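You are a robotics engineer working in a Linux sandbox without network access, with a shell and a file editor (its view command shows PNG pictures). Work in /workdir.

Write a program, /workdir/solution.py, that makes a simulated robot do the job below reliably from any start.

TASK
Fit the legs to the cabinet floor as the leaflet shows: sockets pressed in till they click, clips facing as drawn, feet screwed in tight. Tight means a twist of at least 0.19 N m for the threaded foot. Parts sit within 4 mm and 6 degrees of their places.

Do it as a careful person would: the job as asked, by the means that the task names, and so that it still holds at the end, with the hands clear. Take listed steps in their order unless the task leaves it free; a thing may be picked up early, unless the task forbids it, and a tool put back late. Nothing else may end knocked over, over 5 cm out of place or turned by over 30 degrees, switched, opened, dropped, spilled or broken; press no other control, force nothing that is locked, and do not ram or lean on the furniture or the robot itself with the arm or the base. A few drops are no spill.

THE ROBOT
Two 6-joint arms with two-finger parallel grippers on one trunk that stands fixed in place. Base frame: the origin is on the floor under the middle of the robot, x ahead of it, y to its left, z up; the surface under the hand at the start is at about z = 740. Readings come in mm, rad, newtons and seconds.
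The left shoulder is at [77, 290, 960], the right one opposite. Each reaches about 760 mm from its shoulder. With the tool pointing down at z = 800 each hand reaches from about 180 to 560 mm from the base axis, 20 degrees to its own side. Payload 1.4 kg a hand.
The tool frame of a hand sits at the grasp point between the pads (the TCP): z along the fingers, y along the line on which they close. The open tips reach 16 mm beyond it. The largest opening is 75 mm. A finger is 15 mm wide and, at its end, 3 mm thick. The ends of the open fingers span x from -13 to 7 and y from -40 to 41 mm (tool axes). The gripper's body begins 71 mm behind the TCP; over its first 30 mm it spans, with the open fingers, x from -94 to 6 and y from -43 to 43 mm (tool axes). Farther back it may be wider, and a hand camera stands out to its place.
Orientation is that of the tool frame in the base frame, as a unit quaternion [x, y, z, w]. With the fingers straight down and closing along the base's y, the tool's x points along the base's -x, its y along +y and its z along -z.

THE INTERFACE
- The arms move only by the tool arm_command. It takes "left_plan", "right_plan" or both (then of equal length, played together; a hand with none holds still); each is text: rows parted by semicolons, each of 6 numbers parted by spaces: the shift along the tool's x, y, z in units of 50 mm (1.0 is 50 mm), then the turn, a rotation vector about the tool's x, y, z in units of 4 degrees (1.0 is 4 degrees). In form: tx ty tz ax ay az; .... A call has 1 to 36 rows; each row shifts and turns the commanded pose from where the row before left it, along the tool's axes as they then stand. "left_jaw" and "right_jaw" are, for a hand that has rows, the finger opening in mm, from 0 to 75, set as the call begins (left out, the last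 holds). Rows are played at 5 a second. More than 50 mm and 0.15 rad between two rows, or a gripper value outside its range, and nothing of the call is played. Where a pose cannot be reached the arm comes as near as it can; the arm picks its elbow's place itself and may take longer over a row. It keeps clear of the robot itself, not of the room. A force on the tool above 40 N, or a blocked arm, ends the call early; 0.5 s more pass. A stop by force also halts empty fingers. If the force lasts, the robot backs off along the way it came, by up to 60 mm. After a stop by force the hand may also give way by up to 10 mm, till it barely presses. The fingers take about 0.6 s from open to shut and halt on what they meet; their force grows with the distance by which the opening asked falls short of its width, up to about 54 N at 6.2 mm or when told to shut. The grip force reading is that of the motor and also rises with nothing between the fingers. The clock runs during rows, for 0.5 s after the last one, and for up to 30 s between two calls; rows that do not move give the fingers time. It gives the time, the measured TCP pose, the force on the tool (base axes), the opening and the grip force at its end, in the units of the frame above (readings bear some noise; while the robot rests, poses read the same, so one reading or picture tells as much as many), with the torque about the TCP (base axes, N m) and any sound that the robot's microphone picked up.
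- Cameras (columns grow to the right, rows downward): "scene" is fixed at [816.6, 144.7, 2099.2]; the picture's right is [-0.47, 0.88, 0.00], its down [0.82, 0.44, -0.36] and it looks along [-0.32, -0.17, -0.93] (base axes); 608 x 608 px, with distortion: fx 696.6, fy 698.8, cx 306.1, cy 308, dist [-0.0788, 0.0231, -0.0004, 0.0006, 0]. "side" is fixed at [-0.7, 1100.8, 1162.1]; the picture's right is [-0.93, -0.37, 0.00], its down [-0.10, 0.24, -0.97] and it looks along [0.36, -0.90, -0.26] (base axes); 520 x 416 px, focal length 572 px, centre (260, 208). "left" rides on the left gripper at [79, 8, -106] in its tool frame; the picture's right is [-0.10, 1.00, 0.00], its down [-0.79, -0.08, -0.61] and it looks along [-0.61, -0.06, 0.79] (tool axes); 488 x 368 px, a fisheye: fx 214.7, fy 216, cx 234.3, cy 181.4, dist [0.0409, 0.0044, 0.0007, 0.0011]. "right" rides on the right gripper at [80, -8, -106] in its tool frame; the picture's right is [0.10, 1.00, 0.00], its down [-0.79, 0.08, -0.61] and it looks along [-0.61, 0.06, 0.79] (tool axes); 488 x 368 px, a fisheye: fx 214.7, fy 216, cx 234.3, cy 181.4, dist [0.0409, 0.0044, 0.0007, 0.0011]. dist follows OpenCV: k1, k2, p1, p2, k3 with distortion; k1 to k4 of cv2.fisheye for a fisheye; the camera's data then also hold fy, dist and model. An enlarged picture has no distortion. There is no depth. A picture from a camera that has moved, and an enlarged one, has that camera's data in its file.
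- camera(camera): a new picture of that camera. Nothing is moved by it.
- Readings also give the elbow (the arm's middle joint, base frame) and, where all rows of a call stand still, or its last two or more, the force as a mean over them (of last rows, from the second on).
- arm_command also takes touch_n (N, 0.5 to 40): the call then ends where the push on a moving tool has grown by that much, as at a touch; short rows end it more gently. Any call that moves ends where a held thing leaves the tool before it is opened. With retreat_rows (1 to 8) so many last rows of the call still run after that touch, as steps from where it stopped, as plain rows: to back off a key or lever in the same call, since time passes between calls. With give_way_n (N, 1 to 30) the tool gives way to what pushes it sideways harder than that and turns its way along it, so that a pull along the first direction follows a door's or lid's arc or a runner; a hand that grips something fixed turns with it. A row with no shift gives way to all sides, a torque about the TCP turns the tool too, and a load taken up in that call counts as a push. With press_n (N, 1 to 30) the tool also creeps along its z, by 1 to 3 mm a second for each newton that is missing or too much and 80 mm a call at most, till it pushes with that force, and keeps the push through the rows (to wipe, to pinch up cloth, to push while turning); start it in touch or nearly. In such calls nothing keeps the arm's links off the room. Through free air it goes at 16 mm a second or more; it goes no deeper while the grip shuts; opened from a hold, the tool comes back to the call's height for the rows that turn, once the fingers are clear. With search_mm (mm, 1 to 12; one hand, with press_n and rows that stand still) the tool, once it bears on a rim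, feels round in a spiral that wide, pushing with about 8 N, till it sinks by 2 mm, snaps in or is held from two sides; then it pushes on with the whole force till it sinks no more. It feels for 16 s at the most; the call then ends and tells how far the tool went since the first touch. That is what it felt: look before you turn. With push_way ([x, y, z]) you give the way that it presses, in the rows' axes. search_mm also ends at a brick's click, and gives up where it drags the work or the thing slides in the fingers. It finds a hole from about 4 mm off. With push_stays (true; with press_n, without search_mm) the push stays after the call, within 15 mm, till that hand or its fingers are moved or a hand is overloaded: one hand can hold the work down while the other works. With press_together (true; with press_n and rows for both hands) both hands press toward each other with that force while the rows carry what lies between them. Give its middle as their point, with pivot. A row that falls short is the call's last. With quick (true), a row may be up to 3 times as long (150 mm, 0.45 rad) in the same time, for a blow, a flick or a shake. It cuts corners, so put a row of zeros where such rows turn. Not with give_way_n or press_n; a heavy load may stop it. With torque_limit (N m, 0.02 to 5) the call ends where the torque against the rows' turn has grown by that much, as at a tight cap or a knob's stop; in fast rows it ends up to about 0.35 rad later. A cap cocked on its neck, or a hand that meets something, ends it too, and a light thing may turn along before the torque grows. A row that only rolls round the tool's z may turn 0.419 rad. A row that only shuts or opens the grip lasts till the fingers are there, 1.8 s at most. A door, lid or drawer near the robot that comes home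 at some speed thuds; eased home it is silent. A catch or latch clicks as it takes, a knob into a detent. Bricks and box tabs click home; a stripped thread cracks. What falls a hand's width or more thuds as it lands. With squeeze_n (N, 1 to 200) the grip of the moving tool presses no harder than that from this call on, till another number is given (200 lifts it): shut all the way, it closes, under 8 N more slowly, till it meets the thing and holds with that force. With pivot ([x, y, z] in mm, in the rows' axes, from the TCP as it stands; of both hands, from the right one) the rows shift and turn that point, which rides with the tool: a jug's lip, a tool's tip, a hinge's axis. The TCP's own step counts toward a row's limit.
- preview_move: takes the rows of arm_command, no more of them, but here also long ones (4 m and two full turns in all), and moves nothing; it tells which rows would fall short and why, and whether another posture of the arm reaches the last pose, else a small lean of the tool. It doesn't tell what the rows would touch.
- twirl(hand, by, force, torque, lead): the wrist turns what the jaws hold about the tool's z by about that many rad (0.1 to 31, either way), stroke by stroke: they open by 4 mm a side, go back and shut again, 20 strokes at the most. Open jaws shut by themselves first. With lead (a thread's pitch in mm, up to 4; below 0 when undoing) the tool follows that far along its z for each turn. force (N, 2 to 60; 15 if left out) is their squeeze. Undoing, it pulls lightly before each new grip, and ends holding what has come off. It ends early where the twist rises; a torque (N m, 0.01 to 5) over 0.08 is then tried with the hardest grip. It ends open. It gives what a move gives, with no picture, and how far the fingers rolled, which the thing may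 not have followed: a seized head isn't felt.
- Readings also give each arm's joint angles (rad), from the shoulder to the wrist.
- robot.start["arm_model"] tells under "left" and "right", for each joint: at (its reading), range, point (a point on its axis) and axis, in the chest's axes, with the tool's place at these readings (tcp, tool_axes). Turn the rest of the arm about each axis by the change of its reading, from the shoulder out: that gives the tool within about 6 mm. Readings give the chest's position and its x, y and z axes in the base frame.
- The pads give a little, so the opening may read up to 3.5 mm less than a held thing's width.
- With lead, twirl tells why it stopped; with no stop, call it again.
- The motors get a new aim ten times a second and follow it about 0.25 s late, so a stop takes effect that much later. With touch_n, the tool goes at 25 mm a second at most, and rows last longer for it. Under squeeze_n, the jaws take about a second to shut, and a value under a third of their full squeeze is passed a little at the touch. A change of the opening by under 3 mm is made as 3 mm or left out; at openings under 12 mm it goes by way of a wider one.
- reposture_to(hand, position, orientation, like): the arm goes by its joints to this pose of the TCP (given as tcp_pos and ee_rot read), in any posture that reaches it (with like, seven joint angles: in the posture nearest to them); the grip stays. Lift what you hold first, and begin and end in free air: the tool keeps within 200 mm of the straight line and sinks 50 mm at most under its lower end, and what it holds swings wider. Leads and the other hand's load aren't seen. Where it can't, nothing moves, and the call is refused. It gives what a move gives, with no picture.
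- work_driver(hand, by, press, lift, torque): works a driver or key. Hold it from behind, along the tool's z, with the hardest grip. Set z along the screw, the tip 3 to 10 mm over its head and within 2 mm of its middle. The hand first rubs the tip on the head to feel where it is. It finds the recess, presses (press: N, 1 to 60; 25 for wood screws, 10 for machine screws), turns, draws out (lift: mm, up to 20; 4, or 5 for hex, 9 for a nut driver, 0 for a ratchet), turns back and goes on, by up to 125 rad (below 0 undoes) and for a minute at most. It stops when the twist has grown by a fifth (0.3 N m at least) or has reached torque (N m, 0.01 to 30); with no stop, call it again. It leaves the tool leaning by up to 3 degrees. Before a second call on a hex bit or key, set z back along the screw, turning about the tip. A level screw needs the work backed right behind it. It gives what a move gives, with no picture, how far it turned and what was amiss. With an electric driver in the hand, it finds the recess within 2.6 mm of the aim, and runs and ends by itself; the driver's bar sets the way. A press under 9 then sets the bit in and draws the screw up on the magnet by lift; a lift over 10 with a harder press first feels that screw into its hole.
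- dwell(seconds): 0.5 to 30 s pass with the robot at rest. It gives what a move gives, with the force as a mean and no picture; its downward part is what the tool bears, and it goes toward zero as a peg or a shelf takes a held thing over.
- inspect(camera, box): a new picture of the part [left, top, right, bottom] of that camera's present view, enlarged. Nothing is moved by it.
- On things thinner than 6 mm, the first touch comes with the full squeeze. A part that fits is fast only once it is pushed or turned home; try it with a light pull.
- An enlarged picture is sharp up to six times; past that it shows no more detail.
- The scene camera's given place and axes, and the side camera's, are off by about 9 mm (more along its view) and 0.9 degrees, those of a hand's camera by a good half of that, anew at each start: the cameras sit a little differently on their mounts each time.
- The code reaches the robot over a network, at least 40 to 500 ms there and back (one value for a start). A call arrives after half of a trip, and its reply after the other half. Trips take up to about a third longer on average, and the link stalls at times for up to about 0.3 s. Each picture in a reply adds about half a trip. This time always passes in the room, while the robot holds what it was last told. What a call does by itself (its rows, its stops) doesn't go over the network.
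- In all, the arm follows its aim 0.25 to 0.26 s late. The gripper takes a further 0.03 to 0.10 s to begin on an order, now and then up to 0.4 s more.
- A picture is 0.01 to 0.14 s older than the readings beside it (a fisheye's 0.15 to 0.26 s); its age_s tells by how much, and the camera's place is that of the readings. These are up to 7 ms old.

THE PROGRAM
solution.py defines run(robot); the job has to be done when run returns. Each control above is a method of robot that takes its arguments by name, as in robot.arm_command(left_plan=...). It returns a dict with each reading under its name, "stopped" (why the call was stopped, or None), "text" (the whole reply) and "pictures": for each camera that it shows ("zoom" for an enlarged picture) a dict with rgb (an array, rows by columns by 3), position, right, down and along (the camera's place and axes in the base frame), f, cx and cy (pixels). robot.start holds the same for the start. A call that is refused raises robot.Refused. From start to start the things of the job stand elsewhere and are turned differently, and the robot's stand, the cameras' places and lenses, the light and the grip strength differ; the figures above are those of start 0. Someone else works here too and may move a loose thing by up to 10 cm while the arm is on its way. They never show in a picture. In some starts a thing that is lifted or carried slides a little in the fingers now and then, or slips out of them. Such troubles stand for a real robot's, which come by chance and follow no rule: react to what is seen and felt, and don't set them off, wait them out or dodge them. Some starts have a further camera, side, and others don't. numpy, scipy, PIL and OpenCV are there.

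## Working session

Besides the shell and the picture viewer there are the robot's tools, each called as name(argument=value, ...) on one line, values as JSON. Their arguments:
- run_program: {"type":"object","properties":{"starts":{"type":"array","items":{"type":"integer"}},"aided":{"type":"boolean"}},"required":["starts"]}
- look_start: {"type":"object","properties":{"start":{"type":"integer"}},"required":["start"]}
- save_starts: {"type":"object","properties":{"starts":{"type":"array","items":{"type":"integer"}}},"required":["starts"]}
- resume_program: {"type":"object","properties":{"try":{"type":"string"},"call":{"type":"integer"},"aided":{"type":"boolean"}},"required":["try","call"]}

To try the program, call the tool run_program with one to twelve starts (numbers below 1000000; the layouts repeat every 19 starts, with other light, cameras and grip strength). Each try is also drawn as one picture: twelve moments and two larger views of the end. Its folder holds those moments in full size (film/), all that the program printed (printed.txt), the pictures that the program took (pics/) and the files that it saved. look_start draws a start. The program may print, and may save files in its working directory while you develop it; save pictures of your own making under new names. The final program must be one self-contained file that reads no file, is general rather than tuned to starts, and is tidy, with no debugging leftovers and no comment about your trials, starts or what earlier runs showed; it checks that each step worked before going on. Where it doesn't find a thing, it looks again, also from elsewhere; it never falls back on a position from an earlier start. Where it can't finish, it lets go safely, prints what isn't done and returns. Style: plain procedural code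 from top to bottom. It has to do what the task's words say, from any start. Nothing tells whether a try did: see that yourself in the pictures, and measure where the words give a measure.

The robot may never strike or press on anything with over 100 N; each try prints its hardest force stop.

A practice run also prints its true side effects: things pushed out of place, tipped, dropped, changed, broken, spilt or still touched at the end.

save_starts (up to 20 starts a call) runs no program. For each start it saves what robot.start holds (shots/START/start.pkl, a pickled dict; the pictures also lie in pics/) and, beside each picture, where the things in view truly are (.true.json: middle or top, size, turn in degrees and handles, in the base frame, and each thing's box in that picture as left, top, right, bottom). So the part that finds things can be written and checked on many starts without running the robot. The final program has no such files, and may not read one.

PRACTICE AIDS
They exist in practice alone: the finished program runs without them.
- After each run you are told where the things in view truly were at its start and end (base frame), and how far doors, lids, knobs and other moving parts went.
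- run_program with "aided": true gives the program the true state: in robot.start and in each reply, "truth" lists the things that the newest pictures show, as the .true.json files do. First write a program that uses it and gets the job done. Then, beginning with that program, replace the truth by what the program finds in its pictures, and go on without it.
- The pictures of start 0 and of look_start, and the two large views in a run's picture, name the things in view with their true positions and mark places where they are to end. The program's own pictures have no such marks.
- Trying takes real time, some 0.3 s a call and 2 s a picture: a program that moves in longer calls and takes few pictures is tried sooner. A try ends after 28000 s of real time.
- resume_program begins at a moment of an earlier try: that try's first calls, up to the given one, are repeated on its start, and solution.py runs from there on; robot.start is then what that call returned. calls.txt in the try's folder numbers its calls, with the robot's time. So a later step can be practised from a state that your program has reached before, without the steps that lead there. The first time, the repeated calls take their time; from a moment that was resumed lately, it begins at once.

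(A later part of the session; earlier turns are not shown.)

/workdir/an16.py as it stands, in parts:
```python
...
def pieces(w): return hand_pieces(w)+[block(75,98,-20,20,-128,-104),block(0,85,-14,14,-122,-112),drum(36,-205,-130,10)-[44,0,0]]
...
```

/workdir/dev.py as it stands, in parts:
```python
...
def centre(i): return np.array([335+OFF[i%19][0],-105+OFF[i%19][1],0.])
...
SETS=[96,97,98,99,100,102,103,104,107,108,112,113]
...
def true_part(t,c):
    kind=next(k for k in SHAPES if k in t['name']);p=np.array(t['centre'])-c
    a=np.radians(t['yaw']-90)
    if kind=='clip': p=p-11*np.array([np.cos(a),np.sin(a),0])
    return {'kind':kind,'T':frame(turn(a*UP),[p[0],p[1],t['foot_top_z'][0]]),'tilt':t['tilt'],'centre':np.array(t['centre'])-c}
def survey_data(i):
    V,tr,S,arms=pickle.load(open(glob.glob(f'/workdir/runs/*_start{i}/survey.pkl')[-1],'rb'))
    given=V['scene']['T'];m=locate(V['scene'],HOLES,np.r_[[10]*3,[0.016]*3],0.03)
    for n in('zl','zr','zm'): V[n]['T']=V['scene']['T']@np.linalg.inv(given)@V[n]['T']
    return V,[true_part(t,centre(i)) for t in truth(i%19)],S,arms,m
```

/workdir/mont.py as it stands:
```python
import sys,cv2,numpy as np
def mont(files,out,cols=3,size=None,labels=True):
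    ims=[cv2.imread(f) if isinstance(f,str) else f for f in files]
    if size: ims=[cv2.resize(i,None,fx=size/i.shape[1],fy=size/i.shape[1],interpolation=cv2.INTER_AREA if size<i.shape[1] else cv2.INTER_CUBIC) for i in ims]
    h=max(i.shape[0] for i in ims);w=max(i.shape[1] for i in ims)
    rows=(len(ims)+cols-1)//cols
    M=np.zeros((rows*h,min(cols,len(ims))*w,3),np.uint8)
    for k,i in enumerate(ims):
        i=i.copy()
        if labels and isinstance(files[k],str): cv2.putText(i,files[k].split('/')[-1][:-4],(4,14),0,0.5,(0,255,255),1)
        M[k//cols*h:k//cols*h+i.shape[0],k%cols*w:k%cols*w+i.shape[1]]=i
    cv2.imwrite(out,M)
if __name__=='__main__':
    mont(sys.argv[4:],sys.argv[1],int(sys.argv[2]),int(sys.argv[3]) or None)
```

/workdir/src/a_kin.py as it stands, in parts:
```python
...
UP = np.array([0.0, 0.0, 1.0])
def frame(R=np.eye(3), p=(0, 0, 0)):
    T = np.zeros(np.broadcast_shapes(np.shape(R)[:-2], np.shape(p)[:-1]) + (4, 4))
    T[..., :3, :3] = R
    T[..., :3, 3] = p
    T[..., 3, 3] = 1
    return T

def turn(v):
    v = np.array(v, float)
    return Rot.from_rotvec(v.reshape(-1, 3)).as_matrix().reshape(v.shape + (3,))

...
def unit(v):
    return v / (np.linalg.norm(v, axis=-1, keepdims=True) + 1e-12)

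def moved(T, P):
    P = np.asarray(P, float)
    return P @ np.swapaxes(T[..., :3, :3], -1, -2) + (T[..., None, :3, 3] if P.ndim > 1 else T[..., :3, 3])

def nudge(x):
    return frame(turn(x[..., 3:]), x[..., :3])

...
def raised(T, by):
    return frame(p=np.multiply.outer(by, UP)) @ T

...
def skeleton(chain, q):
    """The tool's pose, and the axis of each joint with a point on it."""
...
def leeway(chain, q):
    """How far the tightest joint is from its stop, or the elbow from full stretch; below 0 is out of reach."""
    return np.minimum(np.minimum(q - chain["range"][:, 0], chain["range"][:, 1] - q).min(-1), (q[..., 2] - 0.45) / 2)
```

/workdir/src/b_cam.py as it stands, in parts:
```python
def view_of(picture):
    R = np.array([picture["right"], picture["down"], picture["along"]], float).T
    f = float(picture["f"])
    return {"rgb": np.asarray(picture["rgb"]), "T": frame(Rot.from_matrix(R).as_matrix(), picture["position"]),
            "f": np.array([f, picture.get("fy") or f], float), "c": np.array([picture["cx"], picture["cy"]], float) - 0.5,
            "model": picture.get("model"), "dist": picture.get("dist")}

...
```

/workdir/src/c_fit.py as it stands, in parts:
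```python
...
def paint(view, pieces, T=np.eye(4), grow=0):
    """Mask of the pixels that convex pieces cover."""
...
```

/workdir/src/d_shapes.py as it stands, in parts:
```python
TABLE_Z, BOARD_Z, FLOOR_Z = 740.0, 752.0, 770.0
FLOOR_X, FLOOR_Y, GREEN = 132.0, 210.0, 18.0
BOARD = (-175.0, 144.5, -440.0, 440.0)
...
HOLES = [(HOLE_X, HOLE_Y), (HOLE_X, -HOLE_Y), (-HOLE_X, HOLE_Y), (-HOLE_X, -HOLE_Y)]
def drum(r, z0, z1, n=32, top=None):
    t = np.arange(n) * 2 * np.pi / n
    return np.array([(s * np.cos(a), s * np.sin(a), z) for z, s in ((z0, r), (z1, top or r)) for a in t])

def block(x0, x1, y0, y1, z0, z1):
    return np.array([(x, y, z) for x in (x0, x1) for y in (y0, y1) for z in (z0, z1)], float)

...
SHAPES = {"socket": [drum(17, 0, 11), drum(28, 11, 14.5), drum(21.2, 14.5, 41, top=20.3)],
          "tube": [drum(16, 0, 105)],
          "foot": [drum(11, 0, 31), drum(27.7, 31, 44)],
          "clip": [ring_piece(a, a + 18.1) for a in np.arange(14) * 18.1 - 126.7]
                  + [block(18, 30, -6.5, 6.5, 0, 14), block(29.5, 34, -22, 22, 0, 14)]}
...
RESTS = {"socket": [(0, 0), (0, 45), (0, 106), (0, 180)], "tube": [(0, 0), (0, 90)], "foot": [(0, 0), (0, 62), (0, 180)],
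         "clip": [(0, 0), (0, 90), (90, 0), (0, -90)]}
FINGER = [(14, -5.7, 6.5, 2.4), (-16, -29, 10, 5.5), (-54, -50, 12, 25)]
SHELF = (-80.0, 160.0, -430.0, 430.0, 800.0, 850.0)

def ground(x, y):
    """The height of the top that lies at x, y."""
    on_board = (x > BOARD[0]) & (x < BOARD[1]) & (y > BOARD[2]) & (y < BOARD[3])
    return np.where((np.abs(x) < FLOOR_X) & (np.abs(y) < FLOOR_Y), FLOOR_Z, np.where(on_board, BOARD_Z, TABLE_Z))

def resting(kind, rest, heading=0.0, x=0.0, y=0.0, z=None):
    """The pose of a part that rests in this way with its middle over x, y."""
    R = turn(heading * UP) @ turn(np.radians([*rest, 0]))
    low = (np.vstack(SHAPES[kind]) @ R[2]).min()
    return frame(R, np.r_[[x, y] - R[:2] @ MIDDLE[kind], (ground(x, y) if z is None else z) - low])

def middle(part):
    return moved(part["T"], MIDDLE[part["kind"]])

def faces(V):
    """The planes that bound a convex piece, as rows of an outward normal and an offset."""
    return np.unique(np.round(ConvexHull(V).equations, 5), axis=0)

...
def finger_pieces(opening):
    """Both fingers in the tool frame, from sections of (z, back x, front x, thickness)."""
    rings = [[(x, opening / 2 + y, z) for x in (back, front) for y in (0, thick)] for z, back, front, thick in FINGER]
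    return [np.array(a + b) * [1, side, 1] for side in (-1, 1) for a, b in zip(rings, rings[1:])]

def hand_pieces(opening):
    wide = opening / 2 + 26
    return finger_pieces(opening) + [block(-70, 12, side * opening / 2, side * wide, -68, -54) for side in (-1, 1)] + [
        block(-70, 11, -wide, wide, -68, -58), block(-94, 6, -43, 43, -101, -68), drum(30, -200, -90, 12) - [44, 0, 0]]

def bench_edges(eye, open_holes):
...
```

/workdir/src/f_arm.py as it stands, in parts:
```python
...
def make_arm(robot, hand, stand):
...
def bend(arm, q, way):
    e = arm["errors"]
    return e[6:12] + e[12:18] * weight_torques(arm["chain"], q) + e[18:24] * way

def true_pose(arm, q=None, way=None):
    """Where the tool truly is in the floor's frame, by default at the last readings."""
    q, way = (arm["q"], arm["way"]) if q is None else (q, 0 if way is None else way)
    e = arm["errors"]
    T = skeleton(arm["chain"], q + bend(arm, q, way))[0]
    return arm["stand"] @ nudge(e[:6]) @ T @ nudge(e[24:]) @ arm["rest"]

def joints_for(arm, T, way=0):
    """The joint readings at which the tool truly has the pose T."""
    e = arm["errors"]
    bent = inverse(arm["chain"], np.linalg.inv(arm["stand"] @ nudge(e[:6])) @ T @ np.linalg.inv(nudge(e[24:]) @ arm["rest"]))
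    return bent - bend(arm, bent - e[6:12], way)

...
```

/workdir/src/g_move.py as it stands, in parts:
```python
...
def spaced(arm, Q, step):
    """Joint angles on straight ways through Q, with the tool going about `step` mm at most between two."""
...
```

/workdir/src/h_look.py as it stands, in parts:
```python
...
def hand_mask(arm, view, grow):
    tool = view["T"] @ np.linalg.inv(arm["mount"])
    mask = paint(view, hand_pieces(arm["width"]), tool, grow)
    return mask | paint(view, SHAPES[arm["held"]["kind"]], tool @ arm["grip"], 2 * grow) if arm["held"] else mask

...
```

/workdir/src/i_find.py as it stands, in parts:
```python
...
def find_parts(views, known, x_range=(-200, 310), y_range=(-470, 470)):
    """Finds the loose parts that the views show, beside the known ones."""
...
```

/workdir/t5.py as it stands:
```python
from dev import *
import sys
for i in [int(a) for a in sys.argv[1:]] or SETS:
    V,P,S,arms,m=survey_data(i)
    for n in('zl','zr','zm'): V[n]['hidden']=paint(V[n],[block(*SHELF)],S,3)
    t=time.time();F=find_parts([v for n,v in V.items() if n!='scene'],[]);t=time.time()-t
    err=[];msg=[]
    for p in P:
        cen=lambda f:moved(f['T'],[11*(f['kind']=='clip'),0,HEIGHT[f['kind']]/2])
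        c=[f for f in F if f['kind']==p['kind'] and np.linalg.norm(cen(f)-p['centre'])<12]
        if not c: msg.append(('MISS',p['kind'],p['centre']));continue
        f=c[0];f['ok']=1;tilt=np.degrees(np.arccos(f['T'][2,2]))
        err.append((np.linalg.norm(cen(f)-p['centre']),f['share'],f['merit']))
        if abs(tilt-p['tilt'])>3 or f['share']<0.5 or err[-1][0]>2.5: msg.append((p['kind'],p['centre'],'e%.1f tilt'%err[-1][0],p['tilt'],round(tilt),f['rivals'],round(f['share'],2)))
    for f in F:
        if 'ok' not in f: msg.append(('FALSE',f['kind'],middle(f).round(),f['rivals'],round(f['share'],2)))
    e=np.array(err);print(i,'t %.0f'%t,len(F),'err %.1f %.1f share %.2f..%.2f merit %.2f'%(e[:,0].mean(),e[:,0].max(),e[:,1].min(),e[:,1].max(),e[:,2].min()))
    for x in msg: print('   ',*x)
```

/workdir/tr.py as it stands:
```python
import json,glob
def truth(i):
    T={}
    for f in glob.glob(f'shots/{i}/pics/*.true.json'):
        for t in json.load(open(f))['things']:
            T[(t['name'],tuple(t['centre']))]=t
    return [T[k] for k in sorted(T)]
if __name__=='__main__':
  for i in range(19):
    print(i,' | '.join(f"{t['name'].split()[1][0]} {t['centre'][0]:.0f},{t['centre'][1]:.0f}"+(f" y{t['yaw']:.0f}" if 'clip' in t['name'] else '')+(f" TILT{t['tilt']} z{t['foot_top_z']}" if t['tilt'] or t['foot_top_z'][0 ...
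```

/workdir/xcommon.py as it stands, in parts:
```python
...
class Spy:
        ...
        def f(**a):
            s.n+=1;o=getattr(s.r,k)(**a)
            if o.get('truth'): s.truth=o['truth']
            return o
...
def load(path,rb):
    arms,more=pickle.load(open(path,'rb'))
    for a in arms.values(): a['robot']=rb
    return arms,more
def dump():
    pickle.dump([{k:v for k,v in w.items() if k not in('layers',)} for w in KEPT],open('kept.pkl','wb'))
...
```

```bash
cd /workdir && head -22 an15.py | cut -c1-260; cat > an22.py <<'EOF'
from dev import *
ims=[]
def wire(im,v,pieces,T=np.eye(4),k=1,col=(0,255,0)):
    for V in pieces:
        m=cv2.resize(paint(v,[V],T),None,fx=k,fy=k,interpolation=0)
        cv2.drawContours(im,cv2.findContours(m,cv2.RETR_LIST,1)[0],-1,col,1)
things=[drum(22,752,762)+[x,y,0] for x in(43,109) for y in(-262,262)]+[drum(18,752,774)+[x,y,0] for x in(37,120) for y in(-345,345)]
big=[block(160,350,-430,-165,740,810),np.array([(x,y,z) for y in(-130,300) for x,z in((170,740),(340,950),(430,740))],float),block(480,500,-900,455,740,1100)]
for i in(0,6):
    s=pickle.load(open(f'shots/{i}/start.pkl','rb'))
    if 'side' not in s['pictures']: continue
    v=view_of(s['pictures']['side']);v['T']=frame(p=-centre(i))@v['T']
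    im=cv2.resize(v['rgb'][...,::-1],None,fx=2,fy=2,interpolation=cv2.INTER_CUBIC).copy()
    wire(im,v,big,k=2);ims.append(im);break
V,P,S,arms,m=survey_data(102)
for n in('r2','r4','l2'):
    v=V[n];im=cv2.resize(v['rgb'][...,::-1],None,fx=2,fy=2,interpolation=cv2.INTER_CUBIC).copy();wire(im,v,things+big,k=2);ims.append(im)
mont(ims,'v/m.png',2,760)
EOF
python3 an22.py
```

```text
from dev import *
from scipy.spatial import ConvexHull,cKDTree
import sys
s=pickle.load(open('shots/0/start.pkl','rb'));CH={h:read_chain(s,h) for h in('left','right')}
def skin(V,step=7):
    hull=ConvexHull(V);P=[]
    for a,b,c in V[hull.simplices]:
        n=int(max(np.linalg.norm(b-a),np.linalg.norm(c-a),np.linalg.norm(c-b))/step)+1
        P+= [a+(b-a)*i/n+(c-a)*j/n for i in range(n+1) for j in range(n+1-i)]
    P=np.array(P);return P[np.unique(np.round(P/step*1.5),axis=0,return_index=True)[1]]
def pieces(w): return hand_pieces(w)+[block(75,98,-20,20,-128,-104),block(0,85,-14,14,-122,-112),drum(36,-205,-130,10)-[44,0,0]]
PH=np.vstack([skin(V) for V in pieces(34)]);PS=np.vstack([skin(V) for V in pieces(56)]);print(len(PH))
TS=cKDTree(np.vstack([skin(V,4) for V in pieces(56)]))
FH=np.vstack([skin(V,2) for V in finger_pieces(32)])
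def dn(p,yaw=0,pitch=0): return frame(turn([0,0,np.radians(yaw)])@np.diag([-1.,1,-1])@turn([0,-np.radians(pitch),0]),p)
def cyl(P,c,r,z0,z1):
    a=np.hypot(P[:,0]-c[0],P[:,1]-c[1])-r;b=np.maximum(z0-P[:,2],P[:,2]-z1)
    return (np.hypot(np.maximum(a,0),np.maximum(b,0))+np.minimum(np.maximum(a,b),0)).min()
def ik(h,T):
    ch=CH[h];az=np.arctan2(T[...,1,3]-ch['point'][0,1],T[...,0,3]-60)*ch['axis'][0,2]
    seed=np.zeros(T.shape[:-2]+(6,))+[0,.6,1.3,.6,1.57,0];seed[...,0]=az
    q,e=inverse(ch,T,seed,0.06);return q,(e<1)&(q[...,2]>0.35)
```

View /workdir/v/m.png

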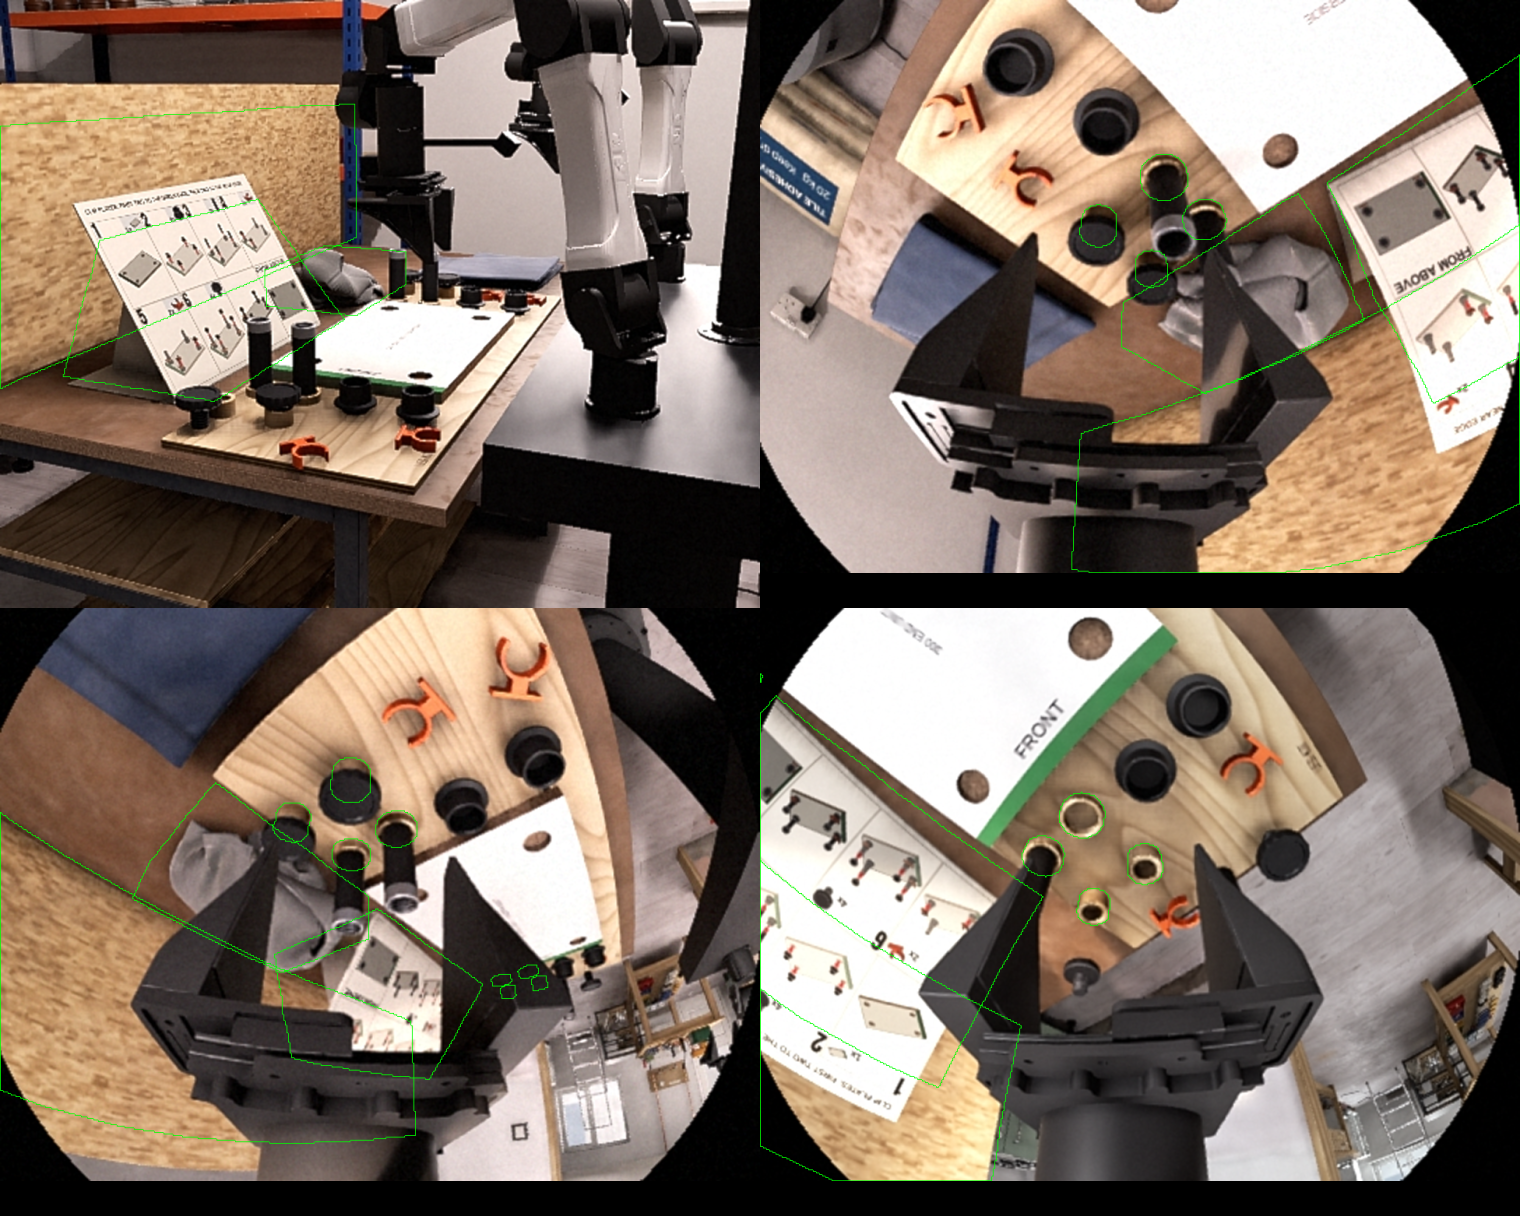

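```bash
cd /workdir
python3 - <<'EOF'
s=open('/workdir/src/d_shapes.py').read()
s=s.replace('''def hand_pieces(opening):
    wide = opening / 2 + 26
    return finger_pieces(opening) + [block(-70, 12, side * opening / 2, side * wide, -68, -54) for side in (-1, 1)] + [
        block(-70, 11, -wide, wide, -68, -58), block(-94, 6, -43, 43, -101, -68), drum(30, -200, -90, 12) - [44, 0, 0]]
''','''def jaw_pieces(opening):
    return finger_pieces(opening) + [block(-70, 12, side * opening / 2, side * (opening / 2 + 26), -68, -54) for side in (-1, 1)]

PALM = [block(-70, 11, -43, 43, -68, -58), block(-94, 6, -43, 43, -101, -68), drum(32, -200, -90, 12) - [44, 0, 0]]
CAMERA = [block(74, 100, -22, 22, -130, -102), block(0, 85, -12, 12, -122, -110)]
''')
s=s.replace('''SHELF = (-80.0, 160.0, -430.0, 430.0, 800.0, 850.0)
''','''SHELF = block(-80, 160, -430, 430, 790, 850)
# What stands round the floor: the leaflet, the rag, the cloth, the back wall and the board's holders.
FIXTURES = ([np.array([(x, y, z) for y in (-135, 305) for x, z in ((168, 740), (375, 1005), (440, 740))], float),
             block(165, 350, -430, -165, 740, 805), block(-200, 200, -760, -465, 740, 760), block(470, 500, -900, 460, 740, 1150)]
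            + [drum(r, BOARD_Z, BOARD_Z + h, 12) + [x, side * y, 0] for side in (-1, 1)
               for x, y, r, h in ((43, 262, 22, 10), (109, 262, 22, 10), (37, 345, 18, 22), (120, 345, 18, 22))])
''')
s=s.replace("FINGER = [(14, -5.7, 6.5, 2.4)","FINGER = [(14, -5.7, 6.5, 2.4)")
open('/workdir/src/d_shapes.py','w').write(s)
s=open('/workdir/src/h_look.py').read()
s=s.replace('hand_pieces(arm["width"])','jaw_pieces(arm["width"]) + PALM').replace('[block(*SHELF)]','[SHELF]')
open('/workdir/src/h_look.py','w').write(s)
s=open('/workdir/t5.py').read().replace('[block(*SHELF)]','[SHELF]');open('/workdir/t5.py','w').write(s)
EOF
cat > src/j_plan.py <<'EOF'

def skin(pieces, step):
    """Points about `step` apart on convex pieces."""
    mix = np.array([(i, j, 12 - i - j) for i in range(13) for j in range(13 - i)]) / 12
    P = np.vstack(pieces + [(mix @ V[ConvexHull(V).simplices]).reshape(-1, 3) for V in pieces])
    return P[np.unique(np.floor(P / step), axis=0, return_index=True)[1]]

BULK = dict(SHAPES, clip=[drum(20.2, 0, 14)] + SHAPES["clip"][-2:])
BULK_FACES = {kind: [faces(V) for V in pieces] for kind, pieces in BULK.items()}
PART_SKIN = {kind: skin(pieces, 12) for kind, pieces in BULK.items()}
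JAW_SKIN = np.vstack([skin(jaw_pieces(0)[2:3], 7), skin(jaw_pieces(0)[3::2], 16)])
PALM_SKIN = skin(PALM + CAMERA, 22)
# The tops count as 8 mm lower than they are, as fingertips may come closer to them than to other things.
TOPS = [block(-260, 480, -900, 460, 600, TABLE_Z - 8), block(*BOARD, 700, BOARD_Z - 8),
        block(-FLOOR_X, FLOOR_X, -FLOOR_Y, FLOOR_Y, 700, FLOOR_Z - 8)]
ROOM = [(faces(V), V) for V in TOPS + FIXTURES]
TRUNK = [(faces(V), V) for V in [SHELF, drum(55, 850, 1700, 12)] + [drum(48, 850, 1000, 12) + [60, y, 0] for y in (-300, 300)]]
FAR = 30.0

def hand_skin(opening):
    jaw = JAW_SKIN + [0, opening / 2, 0]
    return np.vstack([jaw, jaw * [1, -1, 1], PALM_SKIN])

def placed(solids, T):
    return [(F @ np.linalg.inv(T), moved(T, V)) for F, V in solids]

def solids_of(parts):
    return [s for p in parts for s in placed(zip(BULK_FACES[p["kind"]], BULK[p["kind"]]), p["T"])]

def obstacles(arm, parts, but=()):
    return ROOM + placed(TRUNK, arm["stand"] @ nudge(arm["errors"][:6])) + solids_of(
        p for p in parts if not p.get("held") and not any(p is b for b in but))

def clearance(P, solids, far=FAR):
    """How far each set of points stays from the solids, up to far."""
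    gaps = np.full(len(P), far)
    low, high = P.min(1) - far, P.max(1) + far
    for F, V in solids:
        a, b = V.min(0), V.max(0)
        sets = np.flatnonzero(((low < b) & (high > a)).all(1))
        if len(sets):
            near = P[sets]
            i, j = np.nonzero(((near > a - far) & (near < b + far)).all(2))
            np.minimum.at(gaps, sets[i], (near[i, j] @ F[:, :3].T + F[:, 3]).max(1))
    return gaps

def room_for(arm, q, points, solids):
    """The clearance of the arm at these joint angles, with these points in its tool's frame."""
    T = true_pose(arm, q)
    _, _, joints = skeleton(arm["chain"], q + bend(arm, q, 0))
    links = np.concatenate([joints[:, 3:5], np.array([[0.3, 0.7], [0.6, 0.4]]) @ joints[:, 2:4]], 1)
    links = moved(arm["stand"] @ nudge(arm["errors"][:6]), links)
    return np.minimum(clearance(moved(T, points).astype(np.float32), solids), clearance(links, solids, FAR + 45) - 45)

def pointing(p, heading=0.0, pitch=0.0):
    """A tool pose at p whose fingers lean by pitch from straight down toward the heading, both in degrees."""
    heading, pitch = np.broadcast_arrays(np.radians(heading), np.radians(pitch))
    return frame(turn(np.multiply.outer(heading, UP)) @ np.diag([-1.0, 1, -1]) @ turn(np.multiply.outer(pitch, [0, -1, 0])), p)

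def list_grips(kind):
    """The tool's poses in a part's frame by which it can be held, each with its width and a cost."""
    holds = {"socket": [(35, 0, 41, 0), (12.7, 6, 56, 6), (4, 6, 34, 6)], "tube": [(77, 0, 32, 0), (55, 4, 32, 1), (28, 4, 32, 6)],
             "foot": [(39, 0, 55.4, 0), (38, 8, 55.4, 1), (12, 4, 22, 3)], "clip": [(9, 10, 40.4, 0)]}[kind]
    spins = [s + half for s in (-28, -14, 0, 14, 28) for half in (0, 180)] if kind == "clip" else [0]
    grips = [(pointing([0, 0, height], spin, pitch) @ frame(p=[0, 0, -back]), width, cost + np.sin(np.radians(spin)) ** 2 * 4)
             for height, back, width, cost in holds for spin in spins for pitch in np.r_[-170:-40:10, -40:41:5, 50:181:10]]
    if kind == "clip":
        grips += [(frame(turn([np.pi / 2, 0, 0])) @ pointing([24, 7, 0], 0, pitch) @ frame(p=[0, 0, -6]), 14, 6)
                  for pitch in range(0, 360, 15)]
    own = solids_of([{"kind": kind, "T": np.eye(4)}])
    return [g for g in grips if clearance(moved(g[0], hand_skin(g[1] + 3))[None], own)[0] > 0.4]

GRIPS = {kind: list_grips(kind) for kind in SHAPES}

def opening_for(width):
    return min(width + 17, 75.0)

def above_ground(T, points):
    P = moved(T, points)
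    return (P[..., 2] - ground(P[..., 0], P[..., 1])).min(-1)

def options(arm, kind, T, solids, rise, grips=None):
    """For each grip, the cost and the pose of the best way to have the hand at a part in pose T, and up to `rise` above."""
    grips = grips or GRIPS[kind]
    spins = frame(turn(np.multiply.outer(np.radians([0] if kind == "clip" else np.arange(0, 360, 12)), UP)))
    tools = T @ spins @ np.array([g[0] for g in grips])[:, None]
    cost = np.full(tools.shape[:2], np.inf)
    index = np.nonzero(tools[..., 2, 2] < -0.17)
    poses = tools[index]
    if len(poses):
        q = joints_for(arm, raised(poses[:, None], np.array([0, 0.4 * rise, rise])))
        spare = leeway(arm["chain"], q).min(1)
        widths = np.array([g[1] for g in grips])[index[0]]
        own = solids_of([{"kind": kind, "T": T}])
        room = np.zeros(len(poses))
        for width in set(widths):
            points = hand_skin(opening_for(width))
            k = np.flatnonzero((spare > 0.07) & (widths == width))
            k = k[above_ground(poses[k], np.vstack([points, hand_skin(width)[:2 * len(JAW_SKIN)]])) > 1.5]
            for step in range(3):
                here = np.minimum(room_for(arm, q[k, step], points, solids), 12 + 3 * step) if len(k) else 0
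                if len(k) and step:
                    here *= clearance(moved(raised(poses[k], 14.0 * step), points), own) > 1.5
                room[k] = np.minimum(room[k], here) if step else here
                k = k[room[k] > 2.5]
        tilt = np.degrees(np.arccos(-poses[:, 2, 2].clip(-1, 1)))
        cost[index] = np.where(room > 2.5, 300 / (room ** 2 + 1) + (tilt / 22) ** 2 + 30 * poses[:, 2, 1] ** 2
                               + 0.25 / np.maximum(spare, 0.05) + 0.15 * q[:, 0, 5] ** 2, np.inf)
    best = cost.argmin(1)
    rows = np.arange(len(grips))
    return cost[rows, best] + [g[2] / 2 for g in grips], tools[rows, best]

def stations(kind, parts, rests):
    """Poses on the middle of the floor in which a part can be set down to be taken anew."""
    poses = [resting(kind, rest, heading, x, y) for x in (-75, -10) for y in (-70, 0, 70) for rest in rests
             for heading in (np.arange(0, 6.2, np.pi / 6) if kind == "clip" or rest[1] % 180 else [0.0])]
    room = clearance(moved(np.array(poses), PART_SKIN[kind]), solids_of(parts))
    return [T for T, r in zip(poses, room) if r > 20]

def first_move(arms, parts, candidates, ends):
    """The cheapest of: an arm, a part, the hand's pose at it and a grip, with that grip's cost in ends added."""
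    moves = [(np.inf,)]
    for arm, end in zip(arms, ends):
        usable = np.flatnonzero(np.isfinite(end))
        for part in candidates if len(usable) else ():
            grips = [GRIPS[part["kind"]][i] for i in usable]
            cost, tools = options(arm, part["kind"], part["T"], obstacles(arm, parts, [part]), 55, grips)
            cost += end[usable] + 8 * part.get("failures", 0)
            i = cost.argmin()
            moves.append((cost[i], arm, part, tools[i], usable[i]))
    return min(moves, key=lambda move: move[0])

def plan_move(arms, parts, candidates, goal, rise, leg):
    """The next move that brings one of the candidates toward the goal: (arm, part, hand's pose, grip, station or None)."""
    kind = candidates[0]["kind"]
    finish = [options(arm, kind, goal, obstacles(arm, parts, leg), rise)[0] for arm in arms]
    for cost in finish:
        cost[[g[2] > 5 for g in GRIPS[kind]]] = np.inf
    move = first_move(arms, parts, candidates, finish)
    best = move + (None,)
    for rests in ([(0, 0)], RESTS[kind][:3 if kind == "socket" else 2] if kind != "tube" else [(0, 0), (0, 180)]):
        poses = stations(kind, parts, rests) if best[0] > 32 else []
        if poses:
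            table = np.array([[options(arm, kind, T, obstacles(arm, parts), 45)[0] for T in poses] for arm in arms])
            ends = np.array(finish)
            for _ in range(3):
                onward = table + (table + ends[:, None]).min((0, 2))[:, None] + 8
                ends = np.minimum(ends, onward.min(1))
            move = first_move(arms, parts, candidates, onward.min(1))
            if move[0] < best[0]:
                best = move + (poses[onward[[arm is move[1] for arm in arms].index(True), :, move[4]].argmin()],)
    print("  plan %.1f" % best[0])  #DEV
    return best[1:] if np.isfinite(best[0]) else None

def carried(arm, opening=None):
    """Points on the hand and on what it holds."""
    points = hand_skin(max(arm["width"], opening or 0))
    return np.vstack([points, moved(arm["grip"], PART_SKIN[arm["held"]["kind"]])]) if arm["held"] else points

def find_path(arm, goal, points, solids):
    """Joint angles that lead to those of the goal with room to spare, or None."""
    chain, start = arm["chain"], arm["q"]
    ends = np.array([start, goal])
    at_ends = room_for(arm, ends, points, solids)
    def ways_up(q):
        T = true_pose(arm, q)
        inward = unit((moved(arm["stand"], chain["point"][0]) - T[:3, 3]) * [1, 1, 0])
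        Q = joints_for(arm, np.array([frame(turn(tip * np.cross(UP, inward)) @ T[:3, :3], T[:3, 3] + up * UP + back * inward)
                                      for up in (25, 50, 80, 110, 150, 200) for tip in (0, 0.3, 0.6, -0.3) for back in (0, 50, -50)]))
        Q = Q[leeway(chain, Q) > 0.04]
        return [q, *Q[room_for(arm, Q, points, solids) > 12]] if len(Q) else [q]
    def length(a, b):
        return np.linalg.norm((a - b) * [4, 4, 3, 2, 2, 0.7])
    def free(a, b, margin):
        Q = np.vstack([a, spaced(arm, [a, b], 12)])
        away = np.linalg.norm(true_pose(arm, Q)[:, None, :3, 3] - true_pose(arm, ends)[:, :3, 3], axis=-1)
        return np.all(room_for(arm, Q, points, solids) > np.minimum(margin, (at_ends - 2 + 0.07 * away).min(1)))
    ups, downs = ways_up(start), ways_up(goal)
    pairs = sorted((length(start, a) + length(a, b) + length(b, goal), i, j) for i, a in enumerate(ups) for j, b in enumerate(downs))
    for margin in (22, 9):
        up_free, down_free, tried = {}, {}, 0
        for _, i, j in pairs:
            if i not in up_free:
                up_free[i] = free(start, ups[i], margin)
            if up_free[i] and j not in down_free:
                down_free[j] = free(downs[j], goal, margin)
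            if up_free[i] and down_free[j] and tried < 400:
                tried += 1
                if free(ups[i], downs[j], margin):
                    return [ups[i]] * 2 * (i > 0) + [downs[j]] * 2 * (j > 0) + [goal]
    return None
EOF
cat > t6.py <<'EOF'
from dev import *
import sys
class R: pass
JOB=[('socket',h,759,0,25) for h in HOLES]+[('tube',h,774,0,40) for h in HOLES]+[('clip',HOLES[0],800,90,92),('clip',HOLES[2],800,90,92),('clip',HOLES[2],814,180,80),('clip',HOLES[3],800,180,92)]+[('foot',h,861,0,32) for h in HOLES]
print({k:len(g) for k,g in GRIPS.items()},len(hand_skin(50)))
for i in [int(a) for a in sys.argv[1:]]:
    rb=R();rb.start=pickle.load(open(f'shots/{i}/start.pkl','rb'));S=frame(p=-centre(i))
    arms=[make_arm(rb,h,S) for h in('left','right')]
    parts=[true_part(t,centre(i)) for t in truth(i)]
    if any(p['tilt']>2 for p in parts):
        n=next(k for k in SETS+[0] if k%19==i or k==0)
        if n:
            import os
            if not os.path.exists(f'/tmp/f{n}.pkl'):
                V=survey_data(n)[0];pickle.dump(find_parts([v for k,v in V.items() if k!='scene'],[]),open(f'/tmp/f{n}.pkl','wb'))
            F=pickle.load(open(f'/tmp/f{n}.pkl','rb'))
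        for p in parts:
            if p['tilt']>2: p['T']=min(F,key=lambda f:np.linalg.norm(middle(f)-p['centre']))['T'] if n else resting('foot',(0,180),0,*p['centre'][:2])
            if p['tilt']==90 and p['T'][0,2]<0: p['T']=p['T']@frame(turn([0,np.pi,0]),[0,0,105])
    out=[];t0=time.time();import io,contextlib
    for kind,hole,z,yaw,rise in JOB:
        goal=frame(turn(np.radians(yaw)*UP),[*hole,z]);leg=[p for p in parts if p.get('hole')==hole]
        for n in range(4):
            with contextlib.redirect_stdout(io.StringIO()) as f: m=plan_move(arms,parts,[p for p in parts if p['kind']==kind and 'hole' not in p],goal,rise,leg)
            if m is None: out.append(kind[0]+'-NONE');break
            arm,part,tool,g,st=m
            out.append('%s%s%.0f/%s'%(kind[0],arm['hand'][0].upper(),np.degrees(np.arccos(min(1,-tool[2,2]))),f.getvalue().split()[1][:-2])+('>' if st is not None else ''))
            if st is None: part.update(T=goal,hole=hole);break
            part['T']=st
    print(i,'%.0fs'%(time.time()-t0),' '.join(out),flush=True)
EOF
python3 t6.py 6 13
```

```text
{'socket': 80, 'tube': 115, 'foot': 107, 'clip': 365} 292
6 11s sL5/6 sR5/5 sL0/5 sR5/5 tL20/7 tR10/6 tL10/5 tR5/6 cL10/7 cL5/5 cR10/6 cR5/5 fL25/8 fR15/6 fL15/6 fR15/6
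13 8s sL25/8 sR0/6 sL5/5 sR5/5 tL30/9 tR20/7 tR25/8 tL50/16 cL35/12 cL5/6 cR15/7 cR5/5 fL35/10 fR20/8 fL25/8 fR25/8
```

```bash
cd /workdir && python3 - <<'EOF'
s=open('src/j_plan.py').read()
s=s.replace("finish = [options(arm, kind, goal, obstacles(arm, parts, leg), rise)[0] for arm in arms]","finish = [options(arm, kind, goal, obstacles(arm, parts, leg), rise)[0] + 4 * (arm[\"side\"] * goal[1, 3] < 0) for arm in arms]")
s=s.replace("if best[0] > 32 else []","if best[0] > 22 else []")
open('src/j_plan.py','w').write(s)
EOF
(python3 t6.py 0 1 2 3 4 5 6 7 8 > /tmp/a.txt &  python3 t6.py 9 10 11 12 13 14 15 16 17 18 > /tmp/b.txt; wait); cat /tmp/a.txt /tmp/b.txt
```

```text
{'socket': 80, 'tube': 115, 'foot': 107, 'clip': 365} 292
0 14s sL15/6 sR5/5 sL5/5 sR5/5 tL20/7 tR10/6 tL5/6 tR15/6 cL10/7 cL0/6 cR10/10 cR5/5 fL25/8 fR15/6 fL15/6 fR15/6
1 25s sL5/5 sR0/5 sL0/4 sR5/5 tL5/5 tR5/5 tL5/5 tR5/5 cL5/6 cR0/11 cR0/9 cL8/20> cR0/5 fL10/5 fR5/5 fL5/5 fR5/5
2 15s sL0/5 sR0/5 sL0/5 sR5/5 tL5/6 tR5/5 tL10/6 tR5/5 cL20/8 cL5/5 cR5/9 cR0/5 fL20/7 fR10/5 fL5/5 fR10/6
3 49s sL0/5 sR0/5 sL5/5 sR5/5 tL5/5 tR5/5 tL5/5 tR5/5 cL5/6 cL5/5 cR5/9 cR0/5 fL10/5 fR5/5 fR10/9 f-NONE
4 39s sL5/5 sR0/5 sL0/4 sR5/5 tL5/5 tR5/5 tL5/5 tR5/5 cL0/5 cL0/5 cR30/16 cR0/5 fL10/5 fR10/5 fR30/13 fL18/23
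5 16s sL0/6 sR0/5 sL5/5 sR5/5 tL5/6 tR5/5 tL10/6 tR5/5 cL10/7 cL5/5 cR5/9 cR0/5 fL20/7 fR10/5 fL10/5 fR10/6
6 10s sL5/6 sR5/5 sL0/5 sR5/5 tL20/7 tR10/6 tL10/5 tR5/6 cL10/7 cL5/5 cR10/10 cR5/5 fL25/8 fR15/6 fL15/6 fR15/6
7 28s sL20/7 sR5/6 sL5/5 sR0/5 tL25/8 tR20/7 tL25/8 tR25/8 cL30/11 cL5/7 cR15/12 cR5/5 fL30/9 fR25/8 fR25/13 f-NONE
8 12s sL0/5 sR0/5 sL10/5 sR5/5 tL5/5 tR5/5 tL5/5 tR5/5 cL5/6 cL5/7 cR5/9 cR0/5 fL10/5 fR5/5 fR5/10 fL2/17
{'socket': 80, 'tube': 115, 'foot': 107, 'clip': 365} 292
9 14s sL0/5 sR0/5 sL5/5 sR5/5 tL5/6 tR10/6 tL5/5 tR0/6 cL10/6 cL5/6 cR10/10 cR5/5 fL20/7 fR15/6 fL15/6 fR0/6
10 39s sL0/5 sR0/5 sL5/5 sR5/5 tL10/6 tR5/5 tL5/5 tR5/5 cL10/6 cL15/9 cR5/9 cR0/5 fL15/6 fR10/5 fR10/10 f-NONE
11 19s sL0/5 sR0/5 sL5/5 sR5/5 tL10/5 tR15/6 tL5/5 tR15/6 cL5/6 cL5/6 cR0/18> cL5/5 cR0/5 fL15/6 fR20/7 fL20/7 fR15/6
12 33s sL20/7 sR5/6 sL0/5 sR5/5 tL25/8 tR20/7 tL25/8 tR20/8 cL30/11 cL5/5 cR25/13 cR5/5 fL30/9 fR25/8 fR25/13 fL38/29> fR22/9
13 11s sL25/8 sR0/6 sL5/5 sR5/5 tL30/9 tR20/7 tL25/8 tR25/8 cL35/12 cL5/6 cR15/11 cR5/5 fL35/10 fR20/8 fL25/8 fR25/8
14 19s sL0/5 sR0/5 sL0/4 sR5/5 tL5/5 tR5/5 tL5/5 tR5/5 cL0/6 cL0/5 cR5/9 cR5/5 fL10/5 fR5/5 fL5/5 fR5/5
15 17s sL0/5 sR0/5 sL5/5 sR5/5 tL5/5 tR5/5 tL5/5 tR5/5 cL5/5 cL30/13 cR5/9 cR0/5 fL10/5 fR5/5 fL5/5 fR5/5
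16 7s sL5/6 sR20/7 sL5/5 sR5/5 tL20/7 tR25/8 tL20/7 tR25/8 cL15/7 cL25/10 cR40/19 cR5/5 fL25/8 fR30/9 fL25/8 fR20/8
17 24s sL0/5 sR0/5 sL5/5 sR5/5 tL10/5 tR5/5 tR15/10 t-NONE cL5/6 cL5/6 cR10/10 cR0/5 fL10/6 fR10/5 fL5/5 fR5/5
18 16s sL0/5 sR5/5 sL0/5 sR5/5 tL5/5 tR5/5 tL5/5 tR5/5 cL0/5 cL0/5 cR10/10 cR0/5 fL5/5 fR5/5 fL5/5 fR5/5
```

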